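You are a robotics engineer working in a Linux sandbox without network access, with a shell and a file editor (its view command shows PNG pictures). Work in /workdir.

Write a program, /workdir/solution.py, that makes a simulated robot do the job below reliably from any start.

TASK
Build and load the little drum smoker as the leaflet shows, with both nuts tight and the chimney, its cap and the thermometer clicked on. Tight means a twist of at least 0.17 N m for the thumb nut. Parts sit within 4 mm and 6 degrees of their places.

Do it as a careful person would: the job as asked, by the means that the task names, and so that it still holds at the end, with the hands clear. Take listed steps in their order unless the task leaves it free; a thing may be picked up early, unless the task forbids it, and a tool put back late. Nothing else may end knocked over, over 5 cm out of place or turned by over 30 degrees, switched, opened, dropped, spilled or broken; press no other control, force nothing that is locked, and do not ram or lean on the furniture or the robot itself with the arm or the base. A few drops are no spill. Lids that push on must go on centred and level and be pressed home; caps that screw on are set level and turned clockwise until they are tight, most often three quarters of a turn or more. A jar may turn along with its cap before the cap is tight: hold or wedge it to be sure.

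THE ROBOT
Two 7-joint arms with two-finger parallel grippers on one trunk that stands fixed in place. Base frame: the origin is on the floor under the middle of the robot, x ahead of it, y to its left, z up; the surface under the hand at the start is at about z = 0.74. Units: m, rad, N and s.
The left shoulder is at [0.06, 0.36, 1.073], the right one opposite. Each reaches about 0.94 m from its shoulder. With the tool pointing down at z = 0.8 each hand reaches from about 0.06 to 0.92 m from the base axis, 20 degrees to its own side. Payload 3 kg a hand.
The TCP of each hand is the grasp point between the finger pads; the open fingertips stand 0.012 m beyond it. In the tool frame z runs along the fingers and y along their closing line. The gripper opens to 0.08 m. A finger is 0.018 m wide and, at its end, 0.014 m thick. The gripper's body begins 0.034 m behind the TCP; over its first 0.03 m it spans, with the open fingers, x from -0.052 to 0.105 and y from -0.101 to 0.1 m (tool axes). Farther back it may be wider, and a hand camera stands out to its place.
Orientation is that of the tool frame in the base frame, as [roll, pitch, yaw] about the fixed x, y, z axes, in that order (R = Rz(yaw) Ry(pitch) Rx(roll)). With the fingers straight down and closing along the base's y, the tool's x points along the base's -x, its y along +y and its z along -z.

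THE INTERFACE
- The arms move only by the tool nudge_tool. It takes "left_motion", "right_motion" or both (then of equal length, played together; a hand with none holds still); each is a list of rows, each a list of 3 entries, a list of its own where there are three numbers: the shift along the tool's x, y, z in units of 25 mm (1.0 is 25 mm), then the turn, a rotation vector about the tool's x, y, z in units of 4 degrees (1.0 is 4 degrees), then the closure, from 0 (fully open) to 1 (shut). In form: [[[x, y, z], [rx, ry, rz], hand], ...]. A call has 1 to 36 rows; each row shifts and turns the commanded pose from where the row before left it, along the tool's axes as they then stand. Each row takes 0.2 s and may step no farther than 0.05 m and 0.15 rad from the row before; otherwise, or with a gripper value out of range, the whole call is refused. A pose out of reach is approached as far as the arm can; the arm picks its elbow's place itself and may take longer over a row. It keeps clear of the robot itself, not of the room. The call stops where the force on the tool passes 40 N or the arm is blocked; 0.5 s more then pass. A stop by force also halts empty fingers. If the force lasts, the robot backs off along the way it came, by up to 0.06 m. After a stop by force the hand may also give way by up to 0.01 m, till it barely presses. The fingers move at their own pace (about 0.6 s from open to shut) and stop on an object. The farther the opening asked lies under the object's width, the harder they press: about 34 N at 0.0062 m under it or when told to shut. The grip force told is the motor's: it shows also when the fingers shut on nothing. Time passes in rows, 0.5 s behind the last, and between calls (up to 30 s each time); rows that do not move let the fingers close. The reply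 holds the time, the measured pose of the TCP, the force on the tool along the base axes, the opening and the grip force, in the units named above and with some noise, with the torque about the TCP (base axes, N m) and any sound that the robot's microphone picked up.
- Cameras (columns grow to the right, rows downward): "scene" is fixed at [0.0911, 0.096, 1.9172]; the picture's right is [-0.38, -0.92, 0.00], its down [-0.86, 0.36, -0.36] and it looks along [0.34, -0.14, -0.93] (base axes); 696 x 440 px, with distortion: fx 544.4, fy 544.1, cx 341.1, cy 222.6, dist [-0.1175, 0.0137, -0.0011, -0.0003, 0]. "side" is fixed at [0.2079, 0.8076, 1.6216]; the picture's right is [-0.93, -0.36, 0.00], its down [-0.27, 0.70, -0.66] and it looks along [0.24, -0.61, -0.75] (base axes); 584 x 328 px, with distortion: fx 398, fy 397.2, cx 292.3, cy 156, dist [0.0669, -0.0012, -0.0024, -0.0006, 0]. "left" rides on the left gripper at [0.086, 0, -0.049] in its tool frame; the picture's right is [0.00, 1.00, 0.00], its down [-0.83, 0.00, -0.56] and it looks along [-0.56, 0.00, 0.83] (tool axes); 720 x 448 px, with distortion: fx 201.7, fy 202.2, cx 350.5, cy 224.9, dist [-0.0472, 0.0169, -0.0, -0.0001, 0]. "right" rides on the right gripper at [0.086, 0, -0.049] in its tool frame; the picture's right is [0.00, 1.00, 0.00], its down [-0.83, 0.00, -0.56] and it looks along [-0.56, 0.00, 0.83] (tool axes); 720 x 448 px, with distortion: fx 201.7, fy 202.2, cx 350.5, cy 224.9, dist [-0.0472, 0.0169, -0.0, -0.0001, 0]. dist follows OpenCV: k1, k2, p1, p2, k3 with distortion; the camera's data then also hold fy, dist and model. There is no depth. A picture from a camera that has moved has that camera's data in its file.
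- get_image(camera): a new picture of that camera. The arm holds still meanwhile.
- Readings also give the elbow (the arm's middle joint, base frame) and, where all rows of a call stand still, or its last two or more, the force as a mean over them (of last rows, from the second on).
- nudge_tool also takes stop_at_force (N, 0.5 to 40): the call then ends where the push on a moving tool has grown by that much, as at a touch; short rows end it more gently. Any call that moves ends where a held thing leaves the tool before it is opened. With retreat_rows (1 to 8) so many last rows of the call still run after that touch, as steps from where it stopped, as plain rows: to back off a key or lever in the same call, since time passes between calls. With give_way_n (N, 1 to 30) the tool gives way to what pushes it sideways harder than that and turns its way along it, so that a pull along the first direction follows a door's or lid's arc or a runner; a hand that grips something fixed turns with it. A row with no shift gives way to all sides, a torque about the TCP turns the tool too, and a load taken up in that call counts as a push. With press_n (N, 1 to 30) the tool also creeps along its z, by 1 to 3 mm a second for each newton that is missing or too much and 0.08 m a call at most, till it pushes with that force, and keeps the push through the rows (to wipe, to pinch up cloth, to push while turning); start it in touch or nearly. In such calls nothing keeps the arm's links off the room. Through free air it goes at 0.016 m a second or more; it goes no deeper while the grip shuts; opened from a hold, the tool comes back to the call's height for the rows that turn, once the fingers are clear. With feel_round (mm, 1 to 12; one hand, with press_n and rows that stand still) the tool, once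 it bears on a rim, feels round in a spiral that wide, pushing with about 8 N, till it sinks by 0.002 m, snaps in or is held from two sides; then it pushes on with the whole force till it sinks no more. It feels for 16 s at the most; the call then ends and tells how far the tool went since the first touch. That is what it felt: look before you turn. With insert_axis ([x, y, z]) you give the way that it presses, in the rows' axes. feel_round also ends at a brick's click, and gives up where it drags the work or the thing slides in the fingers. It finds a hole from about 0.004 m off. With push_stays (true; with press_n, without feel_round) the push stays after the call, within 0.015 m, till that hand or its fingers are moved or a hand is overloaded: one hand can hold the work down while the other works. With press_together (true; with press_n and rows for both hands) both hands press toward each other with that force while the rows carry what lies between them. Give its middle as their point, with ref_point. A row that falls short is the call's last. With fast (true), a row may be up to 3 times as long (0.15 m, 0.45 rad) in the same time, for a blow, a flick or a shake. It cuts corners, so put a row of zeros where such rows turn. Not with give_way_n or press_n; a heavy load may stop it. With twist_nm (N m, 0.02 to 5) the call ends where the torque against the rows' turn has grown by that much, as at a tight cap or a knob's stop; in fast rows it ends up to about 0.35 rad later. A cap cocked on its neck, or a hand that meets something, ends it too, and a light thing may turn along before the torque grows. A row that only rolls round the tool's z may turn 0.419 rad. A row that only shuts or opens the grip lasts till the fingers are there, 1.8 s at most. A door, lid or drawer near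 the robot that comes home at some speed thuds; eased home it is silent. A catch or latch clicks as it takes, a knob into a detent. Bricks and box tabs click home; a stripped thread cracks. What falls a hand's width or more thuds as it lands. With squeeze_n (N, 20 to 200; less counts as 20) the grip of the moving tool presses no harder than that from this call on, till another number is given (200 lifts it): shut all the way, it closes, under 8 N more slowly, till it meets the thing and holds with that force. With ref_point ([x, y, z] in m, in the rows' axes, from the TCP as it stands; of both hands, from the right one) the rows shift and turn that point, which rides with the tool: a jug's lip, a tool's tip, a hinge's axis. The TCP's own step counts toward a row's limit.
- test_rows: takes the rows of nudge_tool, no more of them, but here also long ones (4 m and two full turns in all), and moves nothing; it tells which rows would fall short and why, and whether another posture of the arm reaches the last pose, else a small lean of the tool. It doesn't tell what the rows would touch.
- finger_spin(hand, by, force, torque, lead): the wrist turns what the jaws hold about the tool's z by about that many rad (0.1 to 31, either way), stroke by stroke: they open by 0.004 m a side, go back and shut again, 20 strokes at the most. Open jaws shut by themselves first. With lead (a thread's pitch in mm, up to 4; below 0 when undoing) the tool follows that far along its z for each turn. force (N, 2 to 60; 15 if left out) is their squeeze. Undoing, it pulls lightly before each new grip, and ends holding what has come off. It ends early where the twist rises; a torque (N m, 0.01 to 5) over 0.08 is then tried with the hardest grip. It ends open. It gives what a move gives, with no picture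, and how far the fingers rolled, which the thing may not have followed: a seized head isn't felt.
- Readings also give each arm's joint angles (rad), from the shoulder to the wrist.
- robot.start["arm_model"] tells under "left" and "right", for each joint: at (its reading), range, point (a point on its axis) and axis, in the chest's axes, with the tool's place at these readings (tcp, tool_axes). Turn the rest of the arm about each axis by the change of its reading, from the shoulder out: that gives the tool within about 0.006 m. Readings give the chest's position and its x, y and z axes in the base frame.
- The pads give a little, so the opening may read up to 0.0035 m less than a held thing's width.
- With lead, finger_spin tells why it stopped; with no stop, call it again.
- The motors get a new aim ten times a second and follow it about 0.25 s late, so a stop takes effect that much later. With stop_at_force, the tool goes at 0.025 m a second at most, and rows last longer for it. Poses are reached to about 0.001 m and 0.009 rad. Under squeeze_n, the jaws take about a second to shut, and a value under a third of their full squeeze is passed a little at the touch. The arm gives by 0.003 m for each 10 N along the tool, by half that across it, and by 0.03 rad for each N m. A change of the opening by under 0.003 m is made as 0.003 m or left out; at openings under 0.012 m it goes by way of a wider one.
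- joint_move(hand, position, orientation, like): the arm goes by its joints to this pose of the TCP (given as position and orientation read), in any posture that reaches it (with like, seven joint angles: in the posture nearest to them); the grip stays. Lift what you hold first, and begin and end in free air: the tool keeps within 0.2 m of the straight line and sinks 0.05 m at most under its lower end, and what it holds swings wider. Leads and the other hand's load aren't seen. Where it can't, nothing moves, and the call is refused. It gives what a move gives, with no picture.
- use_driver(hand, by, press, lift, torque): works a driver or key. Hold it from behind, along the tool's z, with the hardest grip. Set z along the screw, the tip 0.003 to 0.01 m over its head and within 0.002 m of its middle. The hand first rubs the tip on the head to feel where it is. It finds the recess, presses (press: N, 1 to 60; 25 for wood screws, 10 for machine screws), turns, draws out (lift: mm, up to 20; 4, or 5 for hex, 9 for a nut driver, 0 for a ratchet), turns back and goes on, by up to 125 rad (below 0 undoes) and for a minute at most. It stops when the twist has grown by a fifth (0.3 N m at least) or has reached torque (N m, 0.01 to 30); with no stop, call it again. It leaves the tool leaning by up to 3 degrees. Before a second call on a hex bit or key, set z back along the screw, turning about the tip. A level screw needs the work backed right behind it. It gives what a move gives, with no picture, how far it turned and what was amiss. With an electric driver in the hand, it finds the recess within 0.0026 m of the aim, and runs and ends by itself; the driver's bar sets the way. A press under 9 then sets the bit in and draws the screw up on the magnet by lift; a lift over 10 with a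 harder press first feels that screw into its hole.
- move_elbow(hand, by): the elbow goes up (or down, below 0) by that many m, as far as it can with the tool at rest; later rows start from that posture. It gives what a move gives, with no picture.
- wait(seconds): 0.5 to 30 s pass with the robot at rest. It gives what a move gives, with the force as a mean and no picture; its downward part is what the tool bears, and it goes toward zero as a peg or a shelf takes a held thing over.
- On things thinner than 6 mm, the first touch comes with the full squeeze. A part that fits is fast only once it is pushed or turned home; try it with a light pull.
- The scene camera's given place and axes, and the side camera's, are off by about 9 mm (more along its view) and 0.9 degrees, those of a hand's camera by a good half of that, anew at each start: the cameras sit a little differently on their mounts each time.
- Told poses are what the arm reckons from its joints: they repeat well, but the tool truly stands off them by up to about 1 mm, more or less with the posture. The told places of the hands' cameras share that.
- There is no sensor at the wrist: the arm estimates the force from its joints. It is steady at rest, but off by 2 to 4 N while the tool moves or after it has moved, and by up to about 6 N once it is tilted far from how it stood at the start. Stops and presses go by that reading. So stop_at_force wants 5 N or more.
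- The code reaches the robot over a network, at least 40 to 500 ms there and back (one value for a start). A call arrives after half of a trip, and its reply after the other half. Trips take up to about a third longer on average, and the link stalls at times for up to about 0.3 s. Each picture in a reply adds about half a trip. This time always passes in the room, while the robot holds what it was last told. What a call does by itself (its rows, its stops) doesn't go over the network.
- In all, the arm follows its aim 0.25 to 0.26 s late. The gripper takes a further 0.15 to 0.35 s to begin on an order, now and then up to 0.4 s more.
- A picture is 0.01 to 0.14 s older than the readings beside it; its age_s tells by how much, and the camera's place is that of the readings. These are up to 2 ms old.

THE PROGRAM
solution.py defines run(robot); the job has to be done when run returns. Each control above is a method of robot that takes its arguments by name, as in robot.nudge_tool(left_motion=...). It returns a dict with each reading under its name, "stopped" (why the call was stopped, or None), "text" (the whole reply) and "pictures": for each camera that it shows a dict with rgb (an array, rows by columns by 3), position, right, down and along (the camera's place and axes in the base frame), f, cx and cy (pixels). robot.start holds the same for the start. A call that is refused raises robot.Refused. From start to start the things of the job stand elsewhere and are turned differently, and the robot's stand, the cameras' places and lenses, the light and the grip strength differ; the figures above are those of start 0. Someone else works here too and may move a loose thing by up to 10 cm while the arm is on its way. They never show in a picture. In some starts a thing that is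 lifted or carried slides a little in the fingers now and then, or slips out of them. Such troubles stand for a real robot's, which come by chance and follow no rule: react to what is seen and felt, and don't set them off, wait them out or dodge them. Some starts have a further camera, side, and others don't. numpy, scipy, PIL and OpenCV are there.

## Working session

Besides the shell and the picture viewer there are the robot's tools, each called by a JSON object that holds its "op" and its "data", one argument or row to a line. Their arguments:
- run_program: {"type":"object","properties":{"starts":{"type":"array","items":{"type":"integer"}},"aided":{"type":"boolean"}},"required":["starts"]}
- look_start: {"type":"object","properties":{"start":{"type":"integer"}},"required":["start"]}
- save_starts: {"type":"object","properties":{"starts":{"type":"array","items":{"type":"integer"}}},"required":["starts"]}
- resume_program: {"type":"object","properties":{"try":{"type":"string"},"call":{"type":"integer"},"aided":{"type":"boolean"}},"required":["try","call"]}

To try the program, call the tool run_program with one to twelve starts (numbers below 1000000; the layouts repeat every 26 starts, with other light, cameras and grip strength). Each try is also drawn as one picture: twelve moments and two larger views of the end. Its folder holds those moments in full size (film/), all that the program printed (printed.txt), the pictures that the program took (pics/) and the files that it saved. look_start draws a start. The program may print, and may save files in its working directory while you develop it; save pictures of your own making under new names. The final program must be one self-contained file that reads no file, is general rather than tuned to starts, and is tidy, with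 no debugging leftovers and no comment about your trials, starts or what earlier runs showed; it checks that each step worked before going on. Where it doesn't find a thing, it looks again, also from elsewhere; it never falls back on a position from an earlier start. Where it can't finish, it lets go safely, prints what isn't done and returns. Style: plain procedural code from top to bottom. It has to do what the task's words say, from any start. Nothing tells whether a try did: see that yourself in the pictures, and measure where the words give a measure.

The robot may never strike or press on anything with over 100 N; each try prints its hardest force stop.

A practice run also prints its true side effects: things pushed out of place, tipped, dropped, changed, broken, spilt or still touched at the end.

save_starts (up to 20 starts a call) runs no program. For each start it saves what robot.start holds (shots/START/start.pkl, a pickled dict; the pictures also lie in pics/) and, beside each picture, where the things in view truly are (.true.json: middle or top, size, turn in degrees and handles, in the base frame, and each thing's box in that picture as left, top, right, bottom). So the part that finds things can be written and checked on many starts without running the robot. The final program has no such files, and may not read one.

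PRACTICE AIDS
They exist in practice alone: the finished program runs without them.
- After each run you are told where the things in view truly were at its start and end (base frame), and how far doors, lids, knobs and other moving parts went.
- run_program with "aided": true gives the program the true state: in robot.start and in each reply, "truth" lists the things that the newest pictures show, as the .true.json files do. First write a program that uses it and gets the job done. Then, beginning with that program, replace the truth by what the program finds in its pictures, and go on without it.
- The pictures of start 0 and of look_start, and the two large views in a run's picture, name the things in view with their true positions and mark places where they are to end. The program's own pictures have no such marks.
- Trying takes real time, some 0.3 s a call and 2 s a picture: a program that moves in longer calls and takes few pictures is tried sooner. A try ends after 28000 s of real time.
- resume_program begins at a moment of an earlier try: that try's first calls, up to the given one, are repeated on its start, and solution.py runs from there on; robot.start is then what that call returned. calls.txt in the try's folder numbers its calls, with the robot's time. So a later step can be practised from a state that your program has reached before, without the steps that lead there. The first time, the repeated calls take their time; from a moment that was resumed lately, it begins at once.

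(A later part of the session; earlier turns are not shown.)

```bash
cd /workdir && cat src/a_geom.py src/b_parts.py src/c_motion.py
```

```text
"""Builds and loads the little drum smoker. Lengths are in mm, angles in degrees, poses are 4 x 4 matrices."""
from functools import lru_cache

import cv2
import numpy as np
from scipy import ndimage
from scipy.spatial import KDTree
from scipy.spatial.transform import Rotation

X, Y, Z = np.eye(3)


# ---------------------------------------------------------------- poses

def pose(place=(0, 0, 0), turn=(0, 0, 0)):
    """The pose with this place and this rotation vector."""
    T = np.eye(4)
    T[:3, :3] = Rotation.from_rotvec(np.array(turn, float), degrees=True).as_matrix()
    T[:3, 3] = place
    return T


def shift(x=0.0, y=0.0, z=0.0):
    return pose((x, y, z))


def spin(angle, axis=Z):
    return pose(turn=angle * axis)


def inv(T):
    return np.linalg.inv(T)


def apply(T, points):
    return np.asarray(points, float) @ T[:3, :3].T + T[:3, 3]


def unit(v):
    return v / np.maximum(np.linalg.norm(v, axis=-1, keepdims=True), 1e-9)


def rotvec(T):
    return Rotation.from_matrix(T[:3, :3]).as_rotvec(degrees=True)


def nudged(T, step):
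    """T shifted by step[:3] and turned about its own origin by step[3:], both in the outer axes."""
    out = pose(turn=step[3:]) @ T
    out[:3, 3] = T[:3, 3] + step[:3]
    return out


def apart(A, B):
    """The step that nudges pose A onto pose B."""
    return np.r_[B[:3, 3] - A[:3, 3], rotvec(B @ inv(A))]


def heading(v):
    return np.degrees(np.arctan2(v[1], v[0]))


def angle(a, b):
    return np.degrees(np.arccos(np.clip(unit(a) @ unit(b), -1, 1)))


def wrap(a, period=360):
    return (a + period / 2) % period - period / 2


# ---------------------------------------------------------------- solids

def lathe(profile, x=0.0, y=0.0):
    """A solid of revolution about an upright axis; the profile lists (radius, height)."""
    return dict(profile=np.array(profile, float), at=np.array([x, y, 0.0]))


def post(radius, low, high, x=0.0, y=0.0):
    return lathe([(0, low), (radius, low), (radius, high), (0, high)], x, y)


def tube(inner, outer, low, high, x=0.0, y=0.0):
    return lathe([(inner, low), (outer, low), (outer, high), (inner, high), (inner, low)], x, y)


def box(xs, ys, zs):
    return dict(low=np.min([xs, ys, zs], 1).astype(float), high=np.max([xs, ys, zs], 1).astype(float))


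def first_hit(solids, origins, rays, skip=0.8):
    """How far each ray runs, beyond skip, before it meets a solid, and which solid that is."""
    origins = np.broadcast_to(origins, rays.shape)
    rays = np.where(np.abs(rays) < 1e-9, 1e-9, rays)
    runs = []
    for solid in solids:
        if 'low' in solid:
            a, b = (solid['low'] - origins) / rays, (solid['high'] - origins) / rays
            near, far = np.minimum(a, b).max(1), np.maximum(a, b).min(1)
            runs.append(np.where((far > near + 1e-3) & (far > skip), np.maximum(near, skip), np.inf))
            continue
        (r0, z0), (r1, z1) = solid['profile'][:-1].T, solid['profile'][1:].T
        (px, py, pz), (dx, dy, dz) = (origins - solid['at']).T[..., None], rays.T[..., None]
        flat = z0 == z1
        slope = (r1 - r0) / np.where(flat, 1, z1 - z0)
        radius = r0 + slope * (pz - z0)
        a = dx * dx + dy * dy - (slope * dz) ** 2 + 1e-12
        b = px * dx + py * dy - radius * slope * dz
        root = b * b - a * (px * px + py * py - radius ** 2)
        t = (-b + np.sqrt(np.abs(root)) * np.array([-1, 1])[:, None, None]) / a
        t = np.where(flat, (z0 - pz) / dz, t)
        r, z = np.hypot(px + t * dx, py + t * dy), pz + t * dz
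        met = np.where(flat, (r - r0) * (r - r1) < 0, (root > 0) & ((z - z0) * (z - z1) < 0)) & (t > skip)
        runs.append(np.where(met, t, np.inf).min((0, 2)))
    return np.min(runs, 0), np.argmin(runs, 0)


def edges(solids, eye, step):
    """Points on the edges of the solids as seen from eye, their tangents, and which lie on an outline."""
    points, tangents, outline = [], [], []

    def line(a, b, is_outline):
        n = max(1, int(np.linalg.norm(b - a) / step))
        points.append(a + np.outer((np.arange(n) + 0.5) / n, b - a))
        tangents.append(np.tile(unit(b - a), (n, 1)))
        outline.append(np.full(n, is_outline))

    for solid in solids:
        if 'low' in solid:
            ends = solid['low'], solid['high']
            facing = eye < ends[0], eye > ends[1]
            for k, i, j in (0, 1, 2), (1, 2, 0), (2, 0, 1):
                for m, n in (0, 0), (0, 1), (1, 0), (1, 1):
                    if facing[m][i] or facing[n][j]:
                        a, b = ends[0].copy(), ends[1].copy()
                        a[i] = b[i] = ends[m][i]
                        a[j] = b[j] = ends[n][j]
                        line(a, b, facing[m][i] != facing[n][j])
            continue
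        profile, seen_from = solid['profile'], eye - solid['at']
        far, side = np.hypot(*seen_from[:2]) + 1e-9, np.arctan2(seen_from[1], seen_from[0])
        dr, dz = np.diff(profile, axis=0).T
        limit = dz * profile[:-1, 0] + dr * (seen_from[2] - profile[:-1, 1])
        for i, (r, z) in enumerate(profile[:-1]):
            if r > 0:
                n = max(10, int(2 * np.pi * r / step))
                phi = np.arange(n) * 2 * np.pi / n
                here, before = (dz[k] * far * np.cos(phi - side) > limit[k] for k in (i, i - 1))
                sharp = angle(np.r_[dr[i], dz[i]], np.r_[dr[i - 1], dz[i - 1]]) > 55
                shown = here | before if sharp else here != before
                phi, n = phi[shown], shown.sum()
                points.append(solid['at'] + np.c_[r * np.cos(phi), r * np.sin(phi), np.full(n, z)])
                tangents.append(np.c_[-np.sin(phi), np.cos(phi), np.zeros(n)])
                outline.append((here != before)[shown])
            if dz[i] > step / 2 and abs(limit[i]) < dz[i] * far:
                for phi in side + np.array([-1, 1]) * np.arccos(limit[i] / (dz[i] * far)):
                    out = np.array([np.cos(phi), np.sin(phi), 0])
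                    line(*(solid['at'] + out * r + Z * z for r, z in profile[i:i + 2]), True)
    return np.vstack(points), np.vstack(tangents), np.concatenate(outline)


def skin(solid, step):
    """Points all over the surface of a solid, at most step apart."""
    def spread(a, b):
        return np.linspace(a, b, int(np.linalg.norm(b - a) / step) + 2)

    if 'low' in solid:
        points = np.stack(np.meshgrid(*map(spread, solid['low'], solid['high'])), -1).reshape(-1, 3)
        return points[((points == solid['low']) | (points == solid['high'])).any(1)]
    rings = np.vstack([spread(a, b) for a, b in zip(solid['profile'], solid['profile'][1:])])
    turns = [spread(0, 2 * np.pi * r)[1:] / max(r, 1e-9) for r, _ in rings]
    return solid['at'] + np.vstack([np.c_[r * np.cos(phi), r * np.sin(phi), np.full(len(phi), z)]
                                    for (r, z), phi in zip(rings, turns)])


def distance(solids, points):
    """How near the nearest point comes to the solids."""
    least = np.inf
    for solid in solids:
        if 'low' in solid:
            beyond = np.maximum(solid['low'] - points, points - solid['high'])
            each = np.linalg.norm(np.maximum(beyond, 0), axis=1) + np.minimum(beyond.max(1), 0)
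        else:
            x, y, z = (points - solid['at']).T
            side, out = np.diff(solid['profile'], axis=0), np.c_[np.hypot(x, y), z][:, None] - solid['profile'][:-1]
            along = np.clip((out * side).sum(2) / (side * side).sum(1), 0, 1)
            each = np.linalg.norm(out - along[..., None] * side, axis=2)
        least = min(least, each.min(initial=np.inf))
    return least


def model(solids, step=4.0):
    """The solids with points on their surface and a ball around them."""
    cloud = np.vstack([skin(solid, step) for solid in solids])
    middle = (cloud.min(0) + cloud.max(0)) / 2
    return dict(solids=solids, cloud=cloud, middle=middle, radius=np.linalg.norm(cloud - middle, axis=1).max())


# ---------------------------------------------------------------- the kit
# Most parts have their origin in the middle of their foot. On the smoker, x runs toward the right ear.

def both(make):
    return [make(-1), make(1)]


def ears(start, low):
    return both(lambda s: box((s * start, s * 132), (-15, 15), (low, low + 3)))


def saddle(s, y):
    xs = s * 54, s * 66
    return [box(xs, (y - 7.4, y + 7.4), (94.5, 97))] + both(lambda t: box(xs, (y + t * 7.4, y + t * 9.7), (94.5, 106)))


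PEGS = (42, 0), (0, 42), (-42, 0), (0, -42)
MAT_THICKNESS = 12
SHAPES = {
    'base': [lathe([(0, 24), (71.5, 24), (71.5, 67), (80, 67), (80, 70), (69, 70), (69, 28), (0, 28)])]
    + ears(79, 67) + both(lambda s: post(2.8, 70, 87.5, s * 116)),
    'basket': [lathe([(0, 0), (66, 0), (66, 20), (64, 20), (64, 3), (18, 3), (18, 11), (15.5, 11), (15.5, 3), (0, 3)])]
    + [lathe([(0, 3), (3.7, 3), (3.7, 14), (1.2, 21), (0, 21)], *at) for at in PEGS],
    'briquette': [tube(6.4, 16, 0, 34)],
    'chunk': [post(14, 0, 38)],
    'drum': [tube(72.5, 75, 0, 120)] + ears(74, 0) + both(lambda s: post(4, 2.9, 3.05, s * 116))
    + [solid for s in (-1, 1) for y in (-24, 24) for solid in saddle(s, y)],
    'nut': [lathe([(0, 0), (7.5, 0), (7.5, 8), (12.4, 8), (12.4, 21.5), (0, 21.5)])],
    'rod': [post(5, -65, 65)],
    'hanger': [lathe([(0, -85), (7, -82), (10.7, -74), (10.7, -21), (7, -13), (0, -10)]),
               box((-7, 7), (-7, 7), (1.5, 18)), box((-6.2, 6.2), (-34, 34), (0, 1.5))],
    'lid': [lathe([(0, 0), (79.5, 0), (79.5, 10), (75, 12), (75, 30), (68, 38), (6, 38), (6, 49), (13, 49), (13, 66),
                   (0, 66)]), tube(3, 8, 38, 58, -46), post(12, 38, 48, 45)],
    'thermometer': [lathe([(0, 0), (2.2, 0), (2.2, 18), (5.4, 18), (5.4, 26), (17.5, 26), (17.5, 37), (0, 37)])],
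    'chimney': [tube(12, 14.5, 0, 48)],
    'cap': [lathe([(0, 0), (18.2, 0), (18.2, 12), (16.5, 14.6), (13.5, 16.9), (10, 18.3), (5, 19.5), (0, 20)])],
    'rack': both(lambda s: box((s * 19.7, s * 28.2), (-94.5, 94.5), (88, 97.5)))
    + both(lambda s: box((-28.2, 28.2), (s * 85, s * 94.5), (0, 88))),
    'rests': both(lambda s: box((s * 46, s * 54), (-10, 10), (0, 16))),
    'block': [box((-14, 14), (-14, 14), (0, 23.5))],
    'mat': [box((-448.5, 448.5), (-176.5, 176.5), (-MAT_THICKNESS, 0))],
    'leaflet': [box((-204, 204), (0, 1), (0, 292))],
}
MODELS = {kind: model(solids, 12 if kind in ('mat', 'leaflet') else 4) for kind, solids in SHAPES.items()}
# Colours are log(red / green), log(blue / green) and log brightness, each less that of the mat.
STEEL, BLACK, WOOD = (0.12, 0.17, 0.25), (0.15, 0.15, -1.05), (0.37, -0.25, 0.05)
COLOURS = dict(basket=STEEL, rod=STEEL, chimney=STEEL, thermometer=STEEL, briquette=BLACK, lid=BLACK,
               drum=(0.9, -0.05, -1.0), chunk=(0.36, -0.15, -0.85), nut=(0.35, -1.0, -0.5), cap=(0.7, -0.47, -0.2))
PALM = [box((-19, 19), (-101, 101), (-34.4, -100)), box((-28, 36), (-98, 98), (-42, -100)),
        box((-52, 0), (-19, 19), (-42.7, -100))]
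WRIST = model([box((86, 100), (-14, 14), (-46.5, -100)), box((72, 105), (-14, 14), (-53, -100)),
               box((36, 110), (-14, 14), (-61, -100)), box((-48, 48), (-48, 48), (-100, -300))], 25)


@lru_cache(None)
def jaws(width):
    """The gripper, opened to this width, in the tool's axes."""
    steps = (9.5, 14, (12.3, -4)), (12, 20, (-4, -14)), (14, 26, (-14, -24)), (15, 32, (-24, -35))
    return model(PALM + [box((-half, half), (s * width / 2, s * (width / 2 + out)), zs)
                         for half, out, zs in steps for s in (-1, 1)], 15)


def thing(kind, T):
    return dict(MODELS[kind], kind=kind, pose=T)


def centre(part):
    return apply(part['pose'], part['middle'])


def lean(T):
    return angle(T[:3, 2], Z)


# ---------------------------------------------------------------- moving

HANDS = 'left', 'right'
SHOULDER = dict(left=np.array([60, 360, 1073]), right=np.array([60, -360, 1073]))
MID_YAW = dict(left=-45, right=45)
DOWN = spin(180, Y)
CAMERA = pose((86.15, 0, -48.65), -34.2 * Y) @ spin(90)

now = {}
bias = dict(left=np.zeros(6), right=np.zeros(6))
opening = dict(left=80, right=80)
sounds = []


class Trouble(Exception):
    """A step did not go as planned."""


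def call(control, **arguments):
    now['reading'] = reply = getattr(now['robot'], control)(**arguments)
    sounds.extend(str(value) for name, value in reply.items() if 'sound' in name and value)
    return reply


def told_tool(hand):
    T = shift(*np.multiply(now['reading'][hand + '_position'], 1000))
    T[:3, :3] = Rotation.from_euler('xyz', now['reading'][hand + '_orientation']).as_matrix()
    return T


def tool(hand):
    return nudged(told_tool(hand), bias[hand])


def gap(hand):
    return 1000 * now['reading'][hand + '_finger_gap']


def pointing(place, yaw=0.0, pitch=0.0):
    """The tool pointing down. At yaw 0 its camera is on the robot's side; pitch lowers the camera."""
    return pose(place, yaw * Z) @ spin(-pitch, Y) @ DOWN


def raised(T, height):
    return shift(z=height) @ T


def wrist_yaw(hand, T):
    """The yaw of the tool, counted within the range that the last joint has at this place."""
    _, _, z, w = Rotation.from_matrix((T @ DOWN)[:3, :3]).as_quat()
    middle = heading(T[:3, 3] - SHOULDER[hand]) + MID_YAW[hand]
    return middle + wrap(2 * heading((w, z)) - middle)


def way(hand, start, goals, step, turn):
    """The poses on straight lines through the goals, at most step and turn apart."""
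    poses = []
    for goal in goals:
        yaw = wrist_yaw(hand, goal) - wrist_yaw(hand, start)
        yaw = wrap(yaw) if abs(wrap(yaw)) < 25 else yaw
        lean = rotvec(spin(-yaw) @ goal @ inv(start))
        move = goal[:3, 3] - start[:3, 3]
        n = int(max(np.linalg.norm(move) / step, np.hypot(yaw, np.linalg.norm(lean)) / turn) + 1)
        for part in np.arange(1, n + 1) / n:
            T = spin(part * yaw) @ pose(turn=part * lean) @ start
            T[:3, 3] = start[:3, 3] + part * move
            poses.append(T)
        start = goal
    return poses


def rows(hand, poses, start=None):
    steps = [inv(a) @ b for a, b in zip([tool(hand) if start is None else start] + poses, poses)]
    return [[(T[:3, 3] / 25).tolist(), (rotvec(T) / 4).tolist(), 1 - opening[hand] / 80] for T in steps]


def play(hand, poses, **options):
    """Runs the tool through the poses and tells whether something stopped it."""
    motion = rows(hand, poses)
    for first in range(0, len(motion), 36):
        if call('nudge_tool', **{hand + '_motion': motion[first:first + 36]}, **options)['stopped']:
            return True
    return False


def miss(hand, goal):
    step = apart(tool(hand), goal)
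    return np.linalg.norm(step[:3]) + np.linalg.norm(step[3:])


def move(hand, *goals, step=35, within=6.0):
    if play(hand, way(hand, tool(hand), goals, step, 7)):
        raise Trouble(f'the {hand} hand met something on its way')
    for _ in range(3):
        if within < miss(hand, goals[-1]) < 25:
            play(hand, way(hand, tool(hand), goals[-1:], 10, 3))
    if miss(hand, goals[-1]) > max(within, 5):
        raise Trouble(f'the {hand} hand fell short')


def feel(hand, goal, force=6):
    """Goes slowly toward the goal and tells whether it touched something."""
    return play(hand, way(hand, tool(hand), [goal], 2.5, 2), stop_at_force=force)


def set_opening(hand, width, **options):
    opening[hand] = float(np.clip(width, 0, 80))
    play(hand, [tool(hand)], **options)


def reaches(hand, *goals):
    poses = way(hand, tool(hand), goals, 250, 45)
    try:
        reply = now['robot'].test_rows(**{hand + '_motion': rows(hand, poses)})
    except now['robot'].Refused:
        return False
    return not any('fall short' in name for name in reply)
```

```bash
cd /workdir && cat src/d_see.py src/e_calib.py src/f_find.py
```

```text
# ---------------------------------------------------------------- pictures

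CONTRAST = np.array([(0.5, 2, 0), (0.5, -2, -2), (0.5, 0, 2)])
mount = dict(left=np.eye(4), right=np.eye(4))
fixed = {}


def make_view(hand, picture):
    told = shift(*np.multiply(picture['position'], 1000))
    told[:3, :3] = Rotation.from_matrix(np.c_[picture['right'], picture['down'], picture['along']]).as_matrix()
    view = dict(hand=hand, tool=told @ inv(CAMERA), gap=gap(hand), image=np.float32(picture['rgb']),
                focal=np.array([picture['f'], picture['fy']]), centre=np.array([picture['cx'], picture['cy']]),
                dist=picture['dist'][:4])
    view.update(grain=grain(view['image']), masks={})
    bias[hand] = apart(told_tool(hand), view['tool'])
    return view


def look(hand):
    return make_view(hand, now['robot'].get_image(camera=hand)['pictures'][hand])


def grain(image):
    """For each pixel the direction of its edge, as the cosine and sine of twice its angle; weak edges count less."""
    smooth = cv2.GaussianBlur(np.sqrt(image + 6), (0, 0), 0.8)
    gx, gy = (cv2.Sobel(smooth, -1, *order) for order in ((1, 0), (0, 1)))
    xx, yy, xy = (product.sum(2) for product in (gx * gx, gy * gy, gx * gy))
    return np.dstack([xx - yy, 2 * xy]) / (xx + yy + 4 * np.median(xx + yy) + 6)[..., None]


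def tint(colours):
    logs = np.log(colours + 12)
    return np.concatenate([logs[..., [0, 2]] - logs[..., [1]], logs.mean(-1, keepdims=True)], -1)


def likeness(colour, tints, slack=(0.16, 0.18, 0.55)):
    return np.exp(-(((tints - fixed['mat tint'] - colour) / slack) ** 2).sum(-1))


def mask(view, colour):
    """How like this colour each pixel is, in light or shade."""
    if colour not in view['masks']:
        tints = tint(cv2.GaussianBlur(view['image'], (0, 0), 0.7))
        view['masks'][colour] = np.float32(likeness(colour, tints, (0.13, 0.16, 1.1)))
    return view['masks'][colour]


def camera(view):
    return view['tool'] @ mount[view['hand']] @ CAMERA


def project(view, points):
    x, y, z = np.moveaxis(apply(inv(camera(view)), points), -1, 0)
    x, y = np.clip([x, y] / np.maximum(z, 1e-3), -2.5, 2.5)
    k1, k2, p1, p2 = view['dist']
    r = x * x + y * y
    scale = 1 + k1 * r + k2 * r * r + 2 * (p1 * y + p2 * x)
    return np.stack([x * scale + p2 * r, y * scale + p1 * r], -1) * view['focal'] + view['centre']


def sample(image, pixels):
    pixels = np.float32(pixels)
    flat = pixels.reshape(-1, 2)
    padded = np.resize(flat, (len(flat) // 1000 + 1, 1000, 2))
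    values = cv2.remap(image, padded, None, cv2.INTER_LINEAR)
    return values.reshape(padded.size // 2, -1)[:len(flat)].reshape(*pixels.shape[:-1], -1)


def in_picture(view, pixels):
    return ((pixels > 4) & (pixels < np.array(view['image'].shape[1::-1]) - 5)).all(-1)


def in_sight(view, points, things):
    """Which points the camera sees past its own hand and the things."""
    eye = camera(view)[:3, 3]
    seen = in_picture(view, project(view, points))
    rays, lengths = unit(eye - points), np.linalg.norm(eye - points, axis=1)
    for other in [dict(jaws(round(view['gap'])), pose=view['tool'])] + things:
        near = seen & (np.linalg.norm(np.cross(centre(other) - points, rays), axis=1) < other['radius'])
        if near.any():
            T = inv(other['pose'])
            seen[near] = first_hit(other['solids'], apply(T, points[near]), rays[near] @ T[:3, :3].T)[0] > lengths[near]
    return seen


def seen_edges(part, view, others, spacing=3.0):
    """The part's edges that show in the view, about spacing pixels apart: points, tangents, outline marks."""
    eye = apply(inv(part['pose']), camera(view)[:3, 3])
    step = max(spacing * np.linalg.norm(eye) / view['focal'][0], part['radius'] / 25)
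    points, tangents, outline = edges(part['solids'], eye, step)
    seen = in_sight(view, apply(part['pose'], points), others + [part])
    return points[seen], tangents[seen], outline[seen]


def normals(view, points, tangents):
    pixels = project(view, points)
    along = unit(project(view, points + 0.1 * tangents) - pixels)
    return pixels, along[..., ::-1] * (-1, 1)


def edge_support(view, points, tangents, shifts):
    """For each shift of the points, how well the picture's edges run along them, as a sum over the points."""
    across = normals(view, points, tangents)[1]
    wanted = np.c_[across[:, 0] ** 2 - across[:, 1] ** 2, 2 * across.prod(1)]
    return (sample(view['grain'], project(view, points + shifts[:, None])) * wanted).sum((1, 2))


def colour_support(view, points, tangents, shifts, middle, colour):
    """For each shift of an outline, how much more the colour shows just inside it than just outside, as a sum."""
    pixels, across = normals(view, points, tangents)
    out = 2 * across * np.sign((across * (pixels - project(view, middle))).sum(1, keepdims=True))
    pixels = project(view, points + shifts[:, None])
    return (sample(mask(view, colour), pixels - out) - sample(mask(view, colour), pixels + out)).sum((1, 2))


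def edge_offsets(view, points, tangents, reach):
    """Rows for a least-squares fit: pixels per mm of each point, pixels to the nearest edge, and a weight."""
    pixels, across = normals(view, points, tangents)
    offsets = np.arange(-reach - 1.5, reach + 1.6, 0.5)
    line = pixels[:, None] + offsets[:, None] * across[:, None]
    colours = sum(sample(view['image'], line + side * across[:, None, ::-1] * (-1, 1)) for side in (-1.2, 0, 1.2)) / 3
    colours = colours @ CONTRAST
    slope = np.linalg.norm(colours[:, 4:] - colours[:, :-4] + colours[:, 3:-1] - colours[:, 1:-3], axis=2) / 3
    before, here, after, offsets = slope[:, :-2], slope[:, 1:-1], slope[:, 2:], offsets[3:-3]
    merit = ((here >= after) & (here > before)) * np.sqrt(here) * np.exp(-1.5 * (offsets / reach) ** 2)
    best = np.arange(len(points)), merit.argmax(1)
    found = offsets[best[1]] + ((before - after) / np.minimum(before - 2 * here + after, -1e-6))[best].clip(-2, 2) / 4
    rates = np.stack([((project(view, points + 0.01 * e) - pixels) * across).sum(1) * 100 for e in (X, Y, Z)], 1)
    return rates, found, (merit[best] > 0) * np.clip(here[best] / 15, 0, 1) ** 2


def pose_rates(rates, points, T):
    """Pixels per step of the pose T that carries the points."""
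    return np.c_[rates, np.radians(np.cross(points - T[:3, 3], rates))]


def robust_step(rates, offsets, weights, reach, drift, leeway):
    """The step that best explains the offsets, while drift plus step stays within about leeway."""
    step, stiffness = np.zeros(len(drift)), 2 / np.square(leeway)
    for _ in range(5):
        trust = weights / (1 + (3 * (offsets - rates @ step) / reach) ** 2) ** 2
        step = np.linalg.solve(rates.T @ (rates * trust[:, None]) + np.diag(stiffness),
                               rates.T @ (trust * offsets) - stiffness * drift)
    return step


def grid(half, step, heights=(0,)):
    line = np.arange(-half, half + step / 2, step)
    return np.stack(np.meshgrid(line, line, heights), -1).reshape(-1, 3)


def scan(part, views, others, shifts):
    """The share of the part's edges that the views bear out, for each shift of the part."""
    total, count = np.zeros(len(shifts)), 15
    for view in views:
        points, tangents, outline = seen_edges(part, view, others, 5)
        points, tangents = apply(part['pose'], points), tangents @ part['pose'][:3, :3].T
        count += len(points)
        if len(points):
            total += edge_support(view, points, tangents, shifts)
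        if outline.any() and part['kind'] in COLOURS:
            total += 0.7 * colour_support(view, points[outline], tangents[outline], shifts, centre(part),
                                          COLOURS[part['kind']])
    return total / count


def slide(part, views, others, shifts):
    """The part, moved by the shift that the views bear out best."""
    support = scan(part, views, others, shifts)
    return dict(part, pose=shift(*shifts[support.argmax()]) @ part['pose'], support=support.max())


def fit(part, views, others, leeway, reaches=(4, 3, 2, 1.5)):
    """The part, moved so that its edges lie on those in the views; leeway is in mm and degrees."""
    T = part['pose']
    for reach in reaches:
        found = []
        for view in views:
            points, tangents, _ = seen_edges(dict(part, pose=T), view, others)
            if len(points):
                points = apply(T, points)
                rates, offsets, weights = edge_offsets(view, points, tangents @ T[:3, :3].T, reach)
                found.append((pose_rates(rates, points, T), offsets, weights))
        if found:
            T = nudged(T, robust_step(*map(np.concatenate, zip(*found)), reach, apart(part['pose'], T), leeway))
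    part = dict(part, pose=T)
    return dict(part, support=scan(part, views, others, np.zeros((1, 3)))[0])


# ---------------------------------------------------------------- where the hand cameras truly sit

def fingertip_edges(width):
    """Points and tangents of the edges that the open fingertips show to their camera, in the tool's axes."""
    lines = np.array([[(10.3, 2, 8.2), (10.3, 11.6, 8.2)], [(10.3, 8.2, -4.6), (10.3, 8.2, 6.2)],
                      [(10.3, 13.1, -4.6), (10.3, 13.1, 6.2)], [(-6.5, 1.5, -6.6), (-6.5, 5.8, -6.6)],
                      [(-4.5, 7.3, -6.6), (8.3, 7.3, -6.6)]]) + Y * width / 2
    starts, ends = np.vstack([lines, lines * (1, -1, 1)]).transpose(1, 0, 2)
    points = np.linspace(starts, ends, 8).reshape(-1, 3)
    return points, np.tile(unit(ends - starts), (8, 1))


def mount_rates(rates, points, view):
    """Pixels per step of the camera's mount."""
    world = -pose_rates(rates, points, view['tool'] @ mount[view['hand']])
    return world @ np.kron(np.eye(2), view['tool'][:3, :3])


def calibrate(hand, views, parts):
    """Sets the camera's mount so that the fingertips and the parts look right in all views; returns the parts."""
    blend = np.mean([view['image'] for view in views], 0)
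    fingers = dict(views[0], tool=np.eye(4), image=blend, grain=grain(blend))
    tips, tip_tangents = fingertip_edges(np.mean([view['gap'] for view in views]))
    if np.allclose(mount[hand], np.eye(4)):
        shifts = grid(14, 1, np.arange(-14, 15))
        mount[hand] = shift(*-shifts[edge_support(fingers, tips, tip_tangents, shifts).argmax()])
        parts = [slide(part, views[:3], [], grid(21, 3, np.arange(-21, 22, 3))) for part in parts]
    first = [part['pose'] for part in parts]
    leeway = np.r_[10, 10, 10, 1, 1, 1, np.tile((20, 20, 20, 1, 1, 5), len(parts))]
    for reach in 4, 3, 3, 2, 2, 1.5:
        rates, offsets, weights = edge_offsets(fingers, tips, tip_tangents, reach)
        found = [(np.c_[mount_rates(rates, tips, fingers), np.zeros((len(tips), 6 * len(parts)))], offsets, 3 * weights)]
        for view in views:
            for k, part in enumerate(parts):
                points, tangents, _ = seen_edges(part, view, parts[:k] + parts[k + 1:])
                if len(points):
                    points = apply(part['pose'], points)
                    rates, offsets, weights = edge_offsets(view, points, tangents @ part['pose'][:3, :3].T, reach)
                    own = np.kron(np.eye(len(parts))[k], pose_rates(rates, points, part['pose']))
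                    found.append((np.c_[mount_rates(rates, points, view), own], offsets, weights))
        drift = np.concatenate([apart(np.eye(4), mount[hand])] + [apart(T, p['pose']) for T, p in zip(first, parts)])
        steps = robust_step(*map(np.concatenate, zip(*found)), reach, drift, leeway).reshape(-1, 6)
        mount[hand] = nudged(mount[hand], steps[0])
        parts = [dict(part, pose=nudged(part['pose'], step)) for part, step in zip(parts, steps[1:])]
    return parts


# ---------------------------------------------------------------- finding things

# Per kind: the heights and the radius of the patch that shows it, the tilts it can rest at, its period in yaw.
LOOKS = dict(drum=((10,), 60, (0, 8), 180), lid=((20,), 60, (0, 7), 360), basket=((5,), 50, (0, 7), 90),
             briquette=((10,), 10, (0, 90), 0), chunk=((10,), 8, (0, 90), 0), chimney=((12, 42), 9, (90, 0), 0),
             nut=((12,), 7, (0, 90, 180), 0), cap=((8,), 10, (0, 180), 0), rod=((12,), 3, (90,), 0),
             thermometer=((31, 15), 10, (0, 60, 90, 180), 0))
SURE = 0.55
world = []


def obstacles(*but):
    return [part for part in world if not any(part is other for other in but)]


def mat_level():
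    return fixed['base']['pose'][2, 3]


def ground(points, margin=0):
    """The height of the mat or the table under the points; margin widens the mat."""
    on_mat = (np.abs(apply(inv(fixed['mat']['pose']), points)[..., :2]) < SHAPES['mat'][0]['high'][:2] + margin).all(-1)
    return mat_level() - MAT_THICKNESS * ~on_mat


def behind_leaflet(points, margin):
    x, y, _ = apply(inv(fixed['leaflet']['pose']), points).T
    return (np.abs(x) < 204 + 5 * margin) & (y > -margin)


def best_views(views, place, others, count=5):
    """The nearest views that show this place."""
    probes = place + grid(10, 10)
    ranked = sorted(views, key=lambda view: np.linalg.norm(camera(view)[:3, 3] - place))
    return [view for view in ranked if in_sight(view, probes, others).mean() > 0.4][:count]


def tints(views, points, others=()):
    """The colour at each point, as the median over the views; a point inside a part shows that part from all sides."""
    layers = []
    for view in views:
        rays = unit(points - camera(view)[:3, 3])
        useful = in_sight(view, points, list(others)) & (rays[:, 2] < -0.6)
        if others:
            useful &= in_sight(view, points + 90 * rays, [fixed['leaflet']])
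        layers.append(np.where(useful[:, None], tint(sample(view['image'], project(view, points))), 9))
    layers = np.sort(layers, 0)
    middle = np.maximum((layers < 9).sum(0) - 1, 0)[None]
    return (np.take_along_axis(layers, middle // 2, 0) + np.take_along_axis(layers, -(-middle // 2), 0))[0] / 2


def patches(kind, views, others, around, half, count):
    """Places near around where something unknown shows; those with this kind's colour come first."""
    heights, radius = LOOKS[kind][:2]
    step = 4 if radius < 20 else 10
    places = grid(half, step) + (*around[:2], mat_level())
    x, y, _ = apply(inv(fixed['mat']['pose']), places).T
    free = (np.abs(x) < 660) & (y > -205) & (y < 300)
    taken = np.vstack([apply(other['pose'], other['cloud']) for other in others
                       if other['kind'] not in ('leaflet', 'block')])
    free[free] = KDTree(taken[:, :2]).query(places[free, :2], distance_upper_bound=5)[0] > 5
    merits = []
    for height in heights:
        merit = 1.0 * (free & ~behind_leaflet(places + height * Z, 12))
        for hiding in [], others:
            if (merit > 0.1).any():
                seen = tints(views, places[merit > 0.1] + height * Z, hiding)
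                plain = likeness((0, 0, 0), seen, (0.12, 0.16, 0.45)) + likeness(WOOD, seen, (0.2, 0.2, 0.9))
                merit[merit > 0.1] = likeness(COLOURS[kind], seen) + 0.3 * (plain < 0.4) * (seen[:, 0] < 9)
        merits.append(ndimage.gaussian_filter(merit.reshape(-1, int(len(merit) ** 0.5)), radius / step / 1.5))
    merit, found = np.max(merits, 0).ravel(), []
    while len(found) < count and merit.max() > 0.1:
        found.append(places[merit.argmax()] + heights[0] * Z)
        merit[np.linalg.norm((places - found[-1])[:, :2], axis=1) < radius + 14] = 0
    return found


def resting(kind, place, tilt, yaw):
    """The part as it would rest on the mat with its middle over this place."""
    T = spin(yaw) @ spin(tilt, Y)
    x, y, _ = place - apply(T, MODELS[kind]['middle'])
    return thing(kind, shift(x, y, mat_level() - apply(T, MODELS[kind]['cloud'])[:, 2].min()) @ T)


def best(parts):
    return max(parts, key=lambda part: part['support'])


def turn_to_match(part, views, others, period):
    """The part, turned about its axis to where its ears, pegs or sockets show."""
    body, details = dict(part, solids=part['solids'][:1]), dict(part, solids=part['solids'][1:])
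    yaws = np.arange(0, period, 250 / part['radius'])
    support = [scan(dict(details, pose=part['pose'] @ spin(yaw)), views, others + [body], np.zeros((1, 3))) for yaw in yaws]
    return dict(part, pose=part['pose'] @ spin(yaws[np.argmax(support)]))


def identify(kind, place, views, others):
    """The best match for a part of this kind near the place."""
    radius, tilts, period = LOOKS[kind][1:]
    views = best_views(views, place, others)
    if period:
        shifts = grid(40, 4, (0, -6, -MAT_THICKNESS))
        bodies = [dict(resting(kind, place, tilt, yaw), solids=SHAPES[kind][:1])
                  for tilt in tilts for yaw in range(0, 360, 45 if tilt else 360)]
        body = fit(best([slide(body, views, others, shifts) for body in bodies]), views, others, (5, 5, 5, 4, 4, 0.01))
        part = turn_to_match(thing(kind, body['pose']), views, others, period)
        return fit(part, views, others, (5, 5, 5, 3, 3, 5))
    levels = np.arange(ground(place, -15), ground(place, 15) + 1, 4) - mat_level()
    shifts = grid(12, 3, np.r_[levels, {'thermometer': [6], 'rod': [9.5]}.get(kind, [])])
    if kind == 'rod':
        shifts = np.vstack([shifts + fixed['base']['pose'][:3, 0] * d for d in (-50, -25, 0, 25, 50)])
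    span = 180 if kind in ('briquette', 'chunk', 'chimney', 'rod') else 360
    if len(levels) > 1 and span == 180 and kind != 'rod':
        tilts += (70, 110)
    matches = []
    for tilt in tilts:
        yaws = np.arange(0, span, 15 if tilt % 180 else span) + heading(fixed['base']['pose'][:3, 0])
        part = best([slide(resting(kind, place, tilt, yaw), views, others, shifts) for yaw in yaws])
        matches.append(settle(part, views, others))
        if matches[-1]['support'] > 0.62:
            break
    return best(matches)


def settle(part, views, others):
    """Fits a part that rests on a level surface."""
    period = LOOKS.get(part['kind'], (1,))[-1]
    at_edge = ground(centre(part), -20) != ground(centre(part), 20)
    tilt = 5 if at_edge else 1 if period else 0.3
    yaw = 10 if period or 20 < lean(part['pose']) < 160 else 0.01
    return fit(part, views, others, (5, 5, 2, tilt, tilt, yaw), (3, 2, 2, 1.5))


def find(kind, views, others, count=1, around=None, half=680):
    """Up to count parts of this kind that show in the views."""
    around = fixed['mat']['pose'][:3, 3] if around is None else around
    found = []
    for place in patches(kind, views, others, around, half, count + 9):
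        sure = [part for part in found if part['support'] > SURE]
        if all(distance(part['solids'], apply(inv(part['pose']), [place])) > 16 for part in sure):
            part = identify(kind, place, views, others + sure)
            if not behind_leaflet(apply(part['pose'], part['cloud']), -3).any():
                found.append(part)
            if sum(part['support'] > SURE for part in found) == count:
                break
    return sorted(found, key=lambda part: -part['support'])


def hunt(kind, guess, views, half, yaws=(0,)):
    """The fixture of this kind, looked for within half of the guessed pose."""
    if kind != 'mat':
        views = best_views(views, apply(guess, MODELS[kind]['middle']), [], 4)
    tile = min(half, 40)
    starts = [thing(kind, nudged(guess, np.r_[at, yaw * Z])) for at in grid(half - tile, 2 * tile) for yaw in yaws]
    part = best([slide(part, views, obstacles(), grid(tile, min(4, tile / 3))) for part in starts])
    return fit(part, views, obstacles(), (20, 20, 2, 0.3, 0.3, 5))
```

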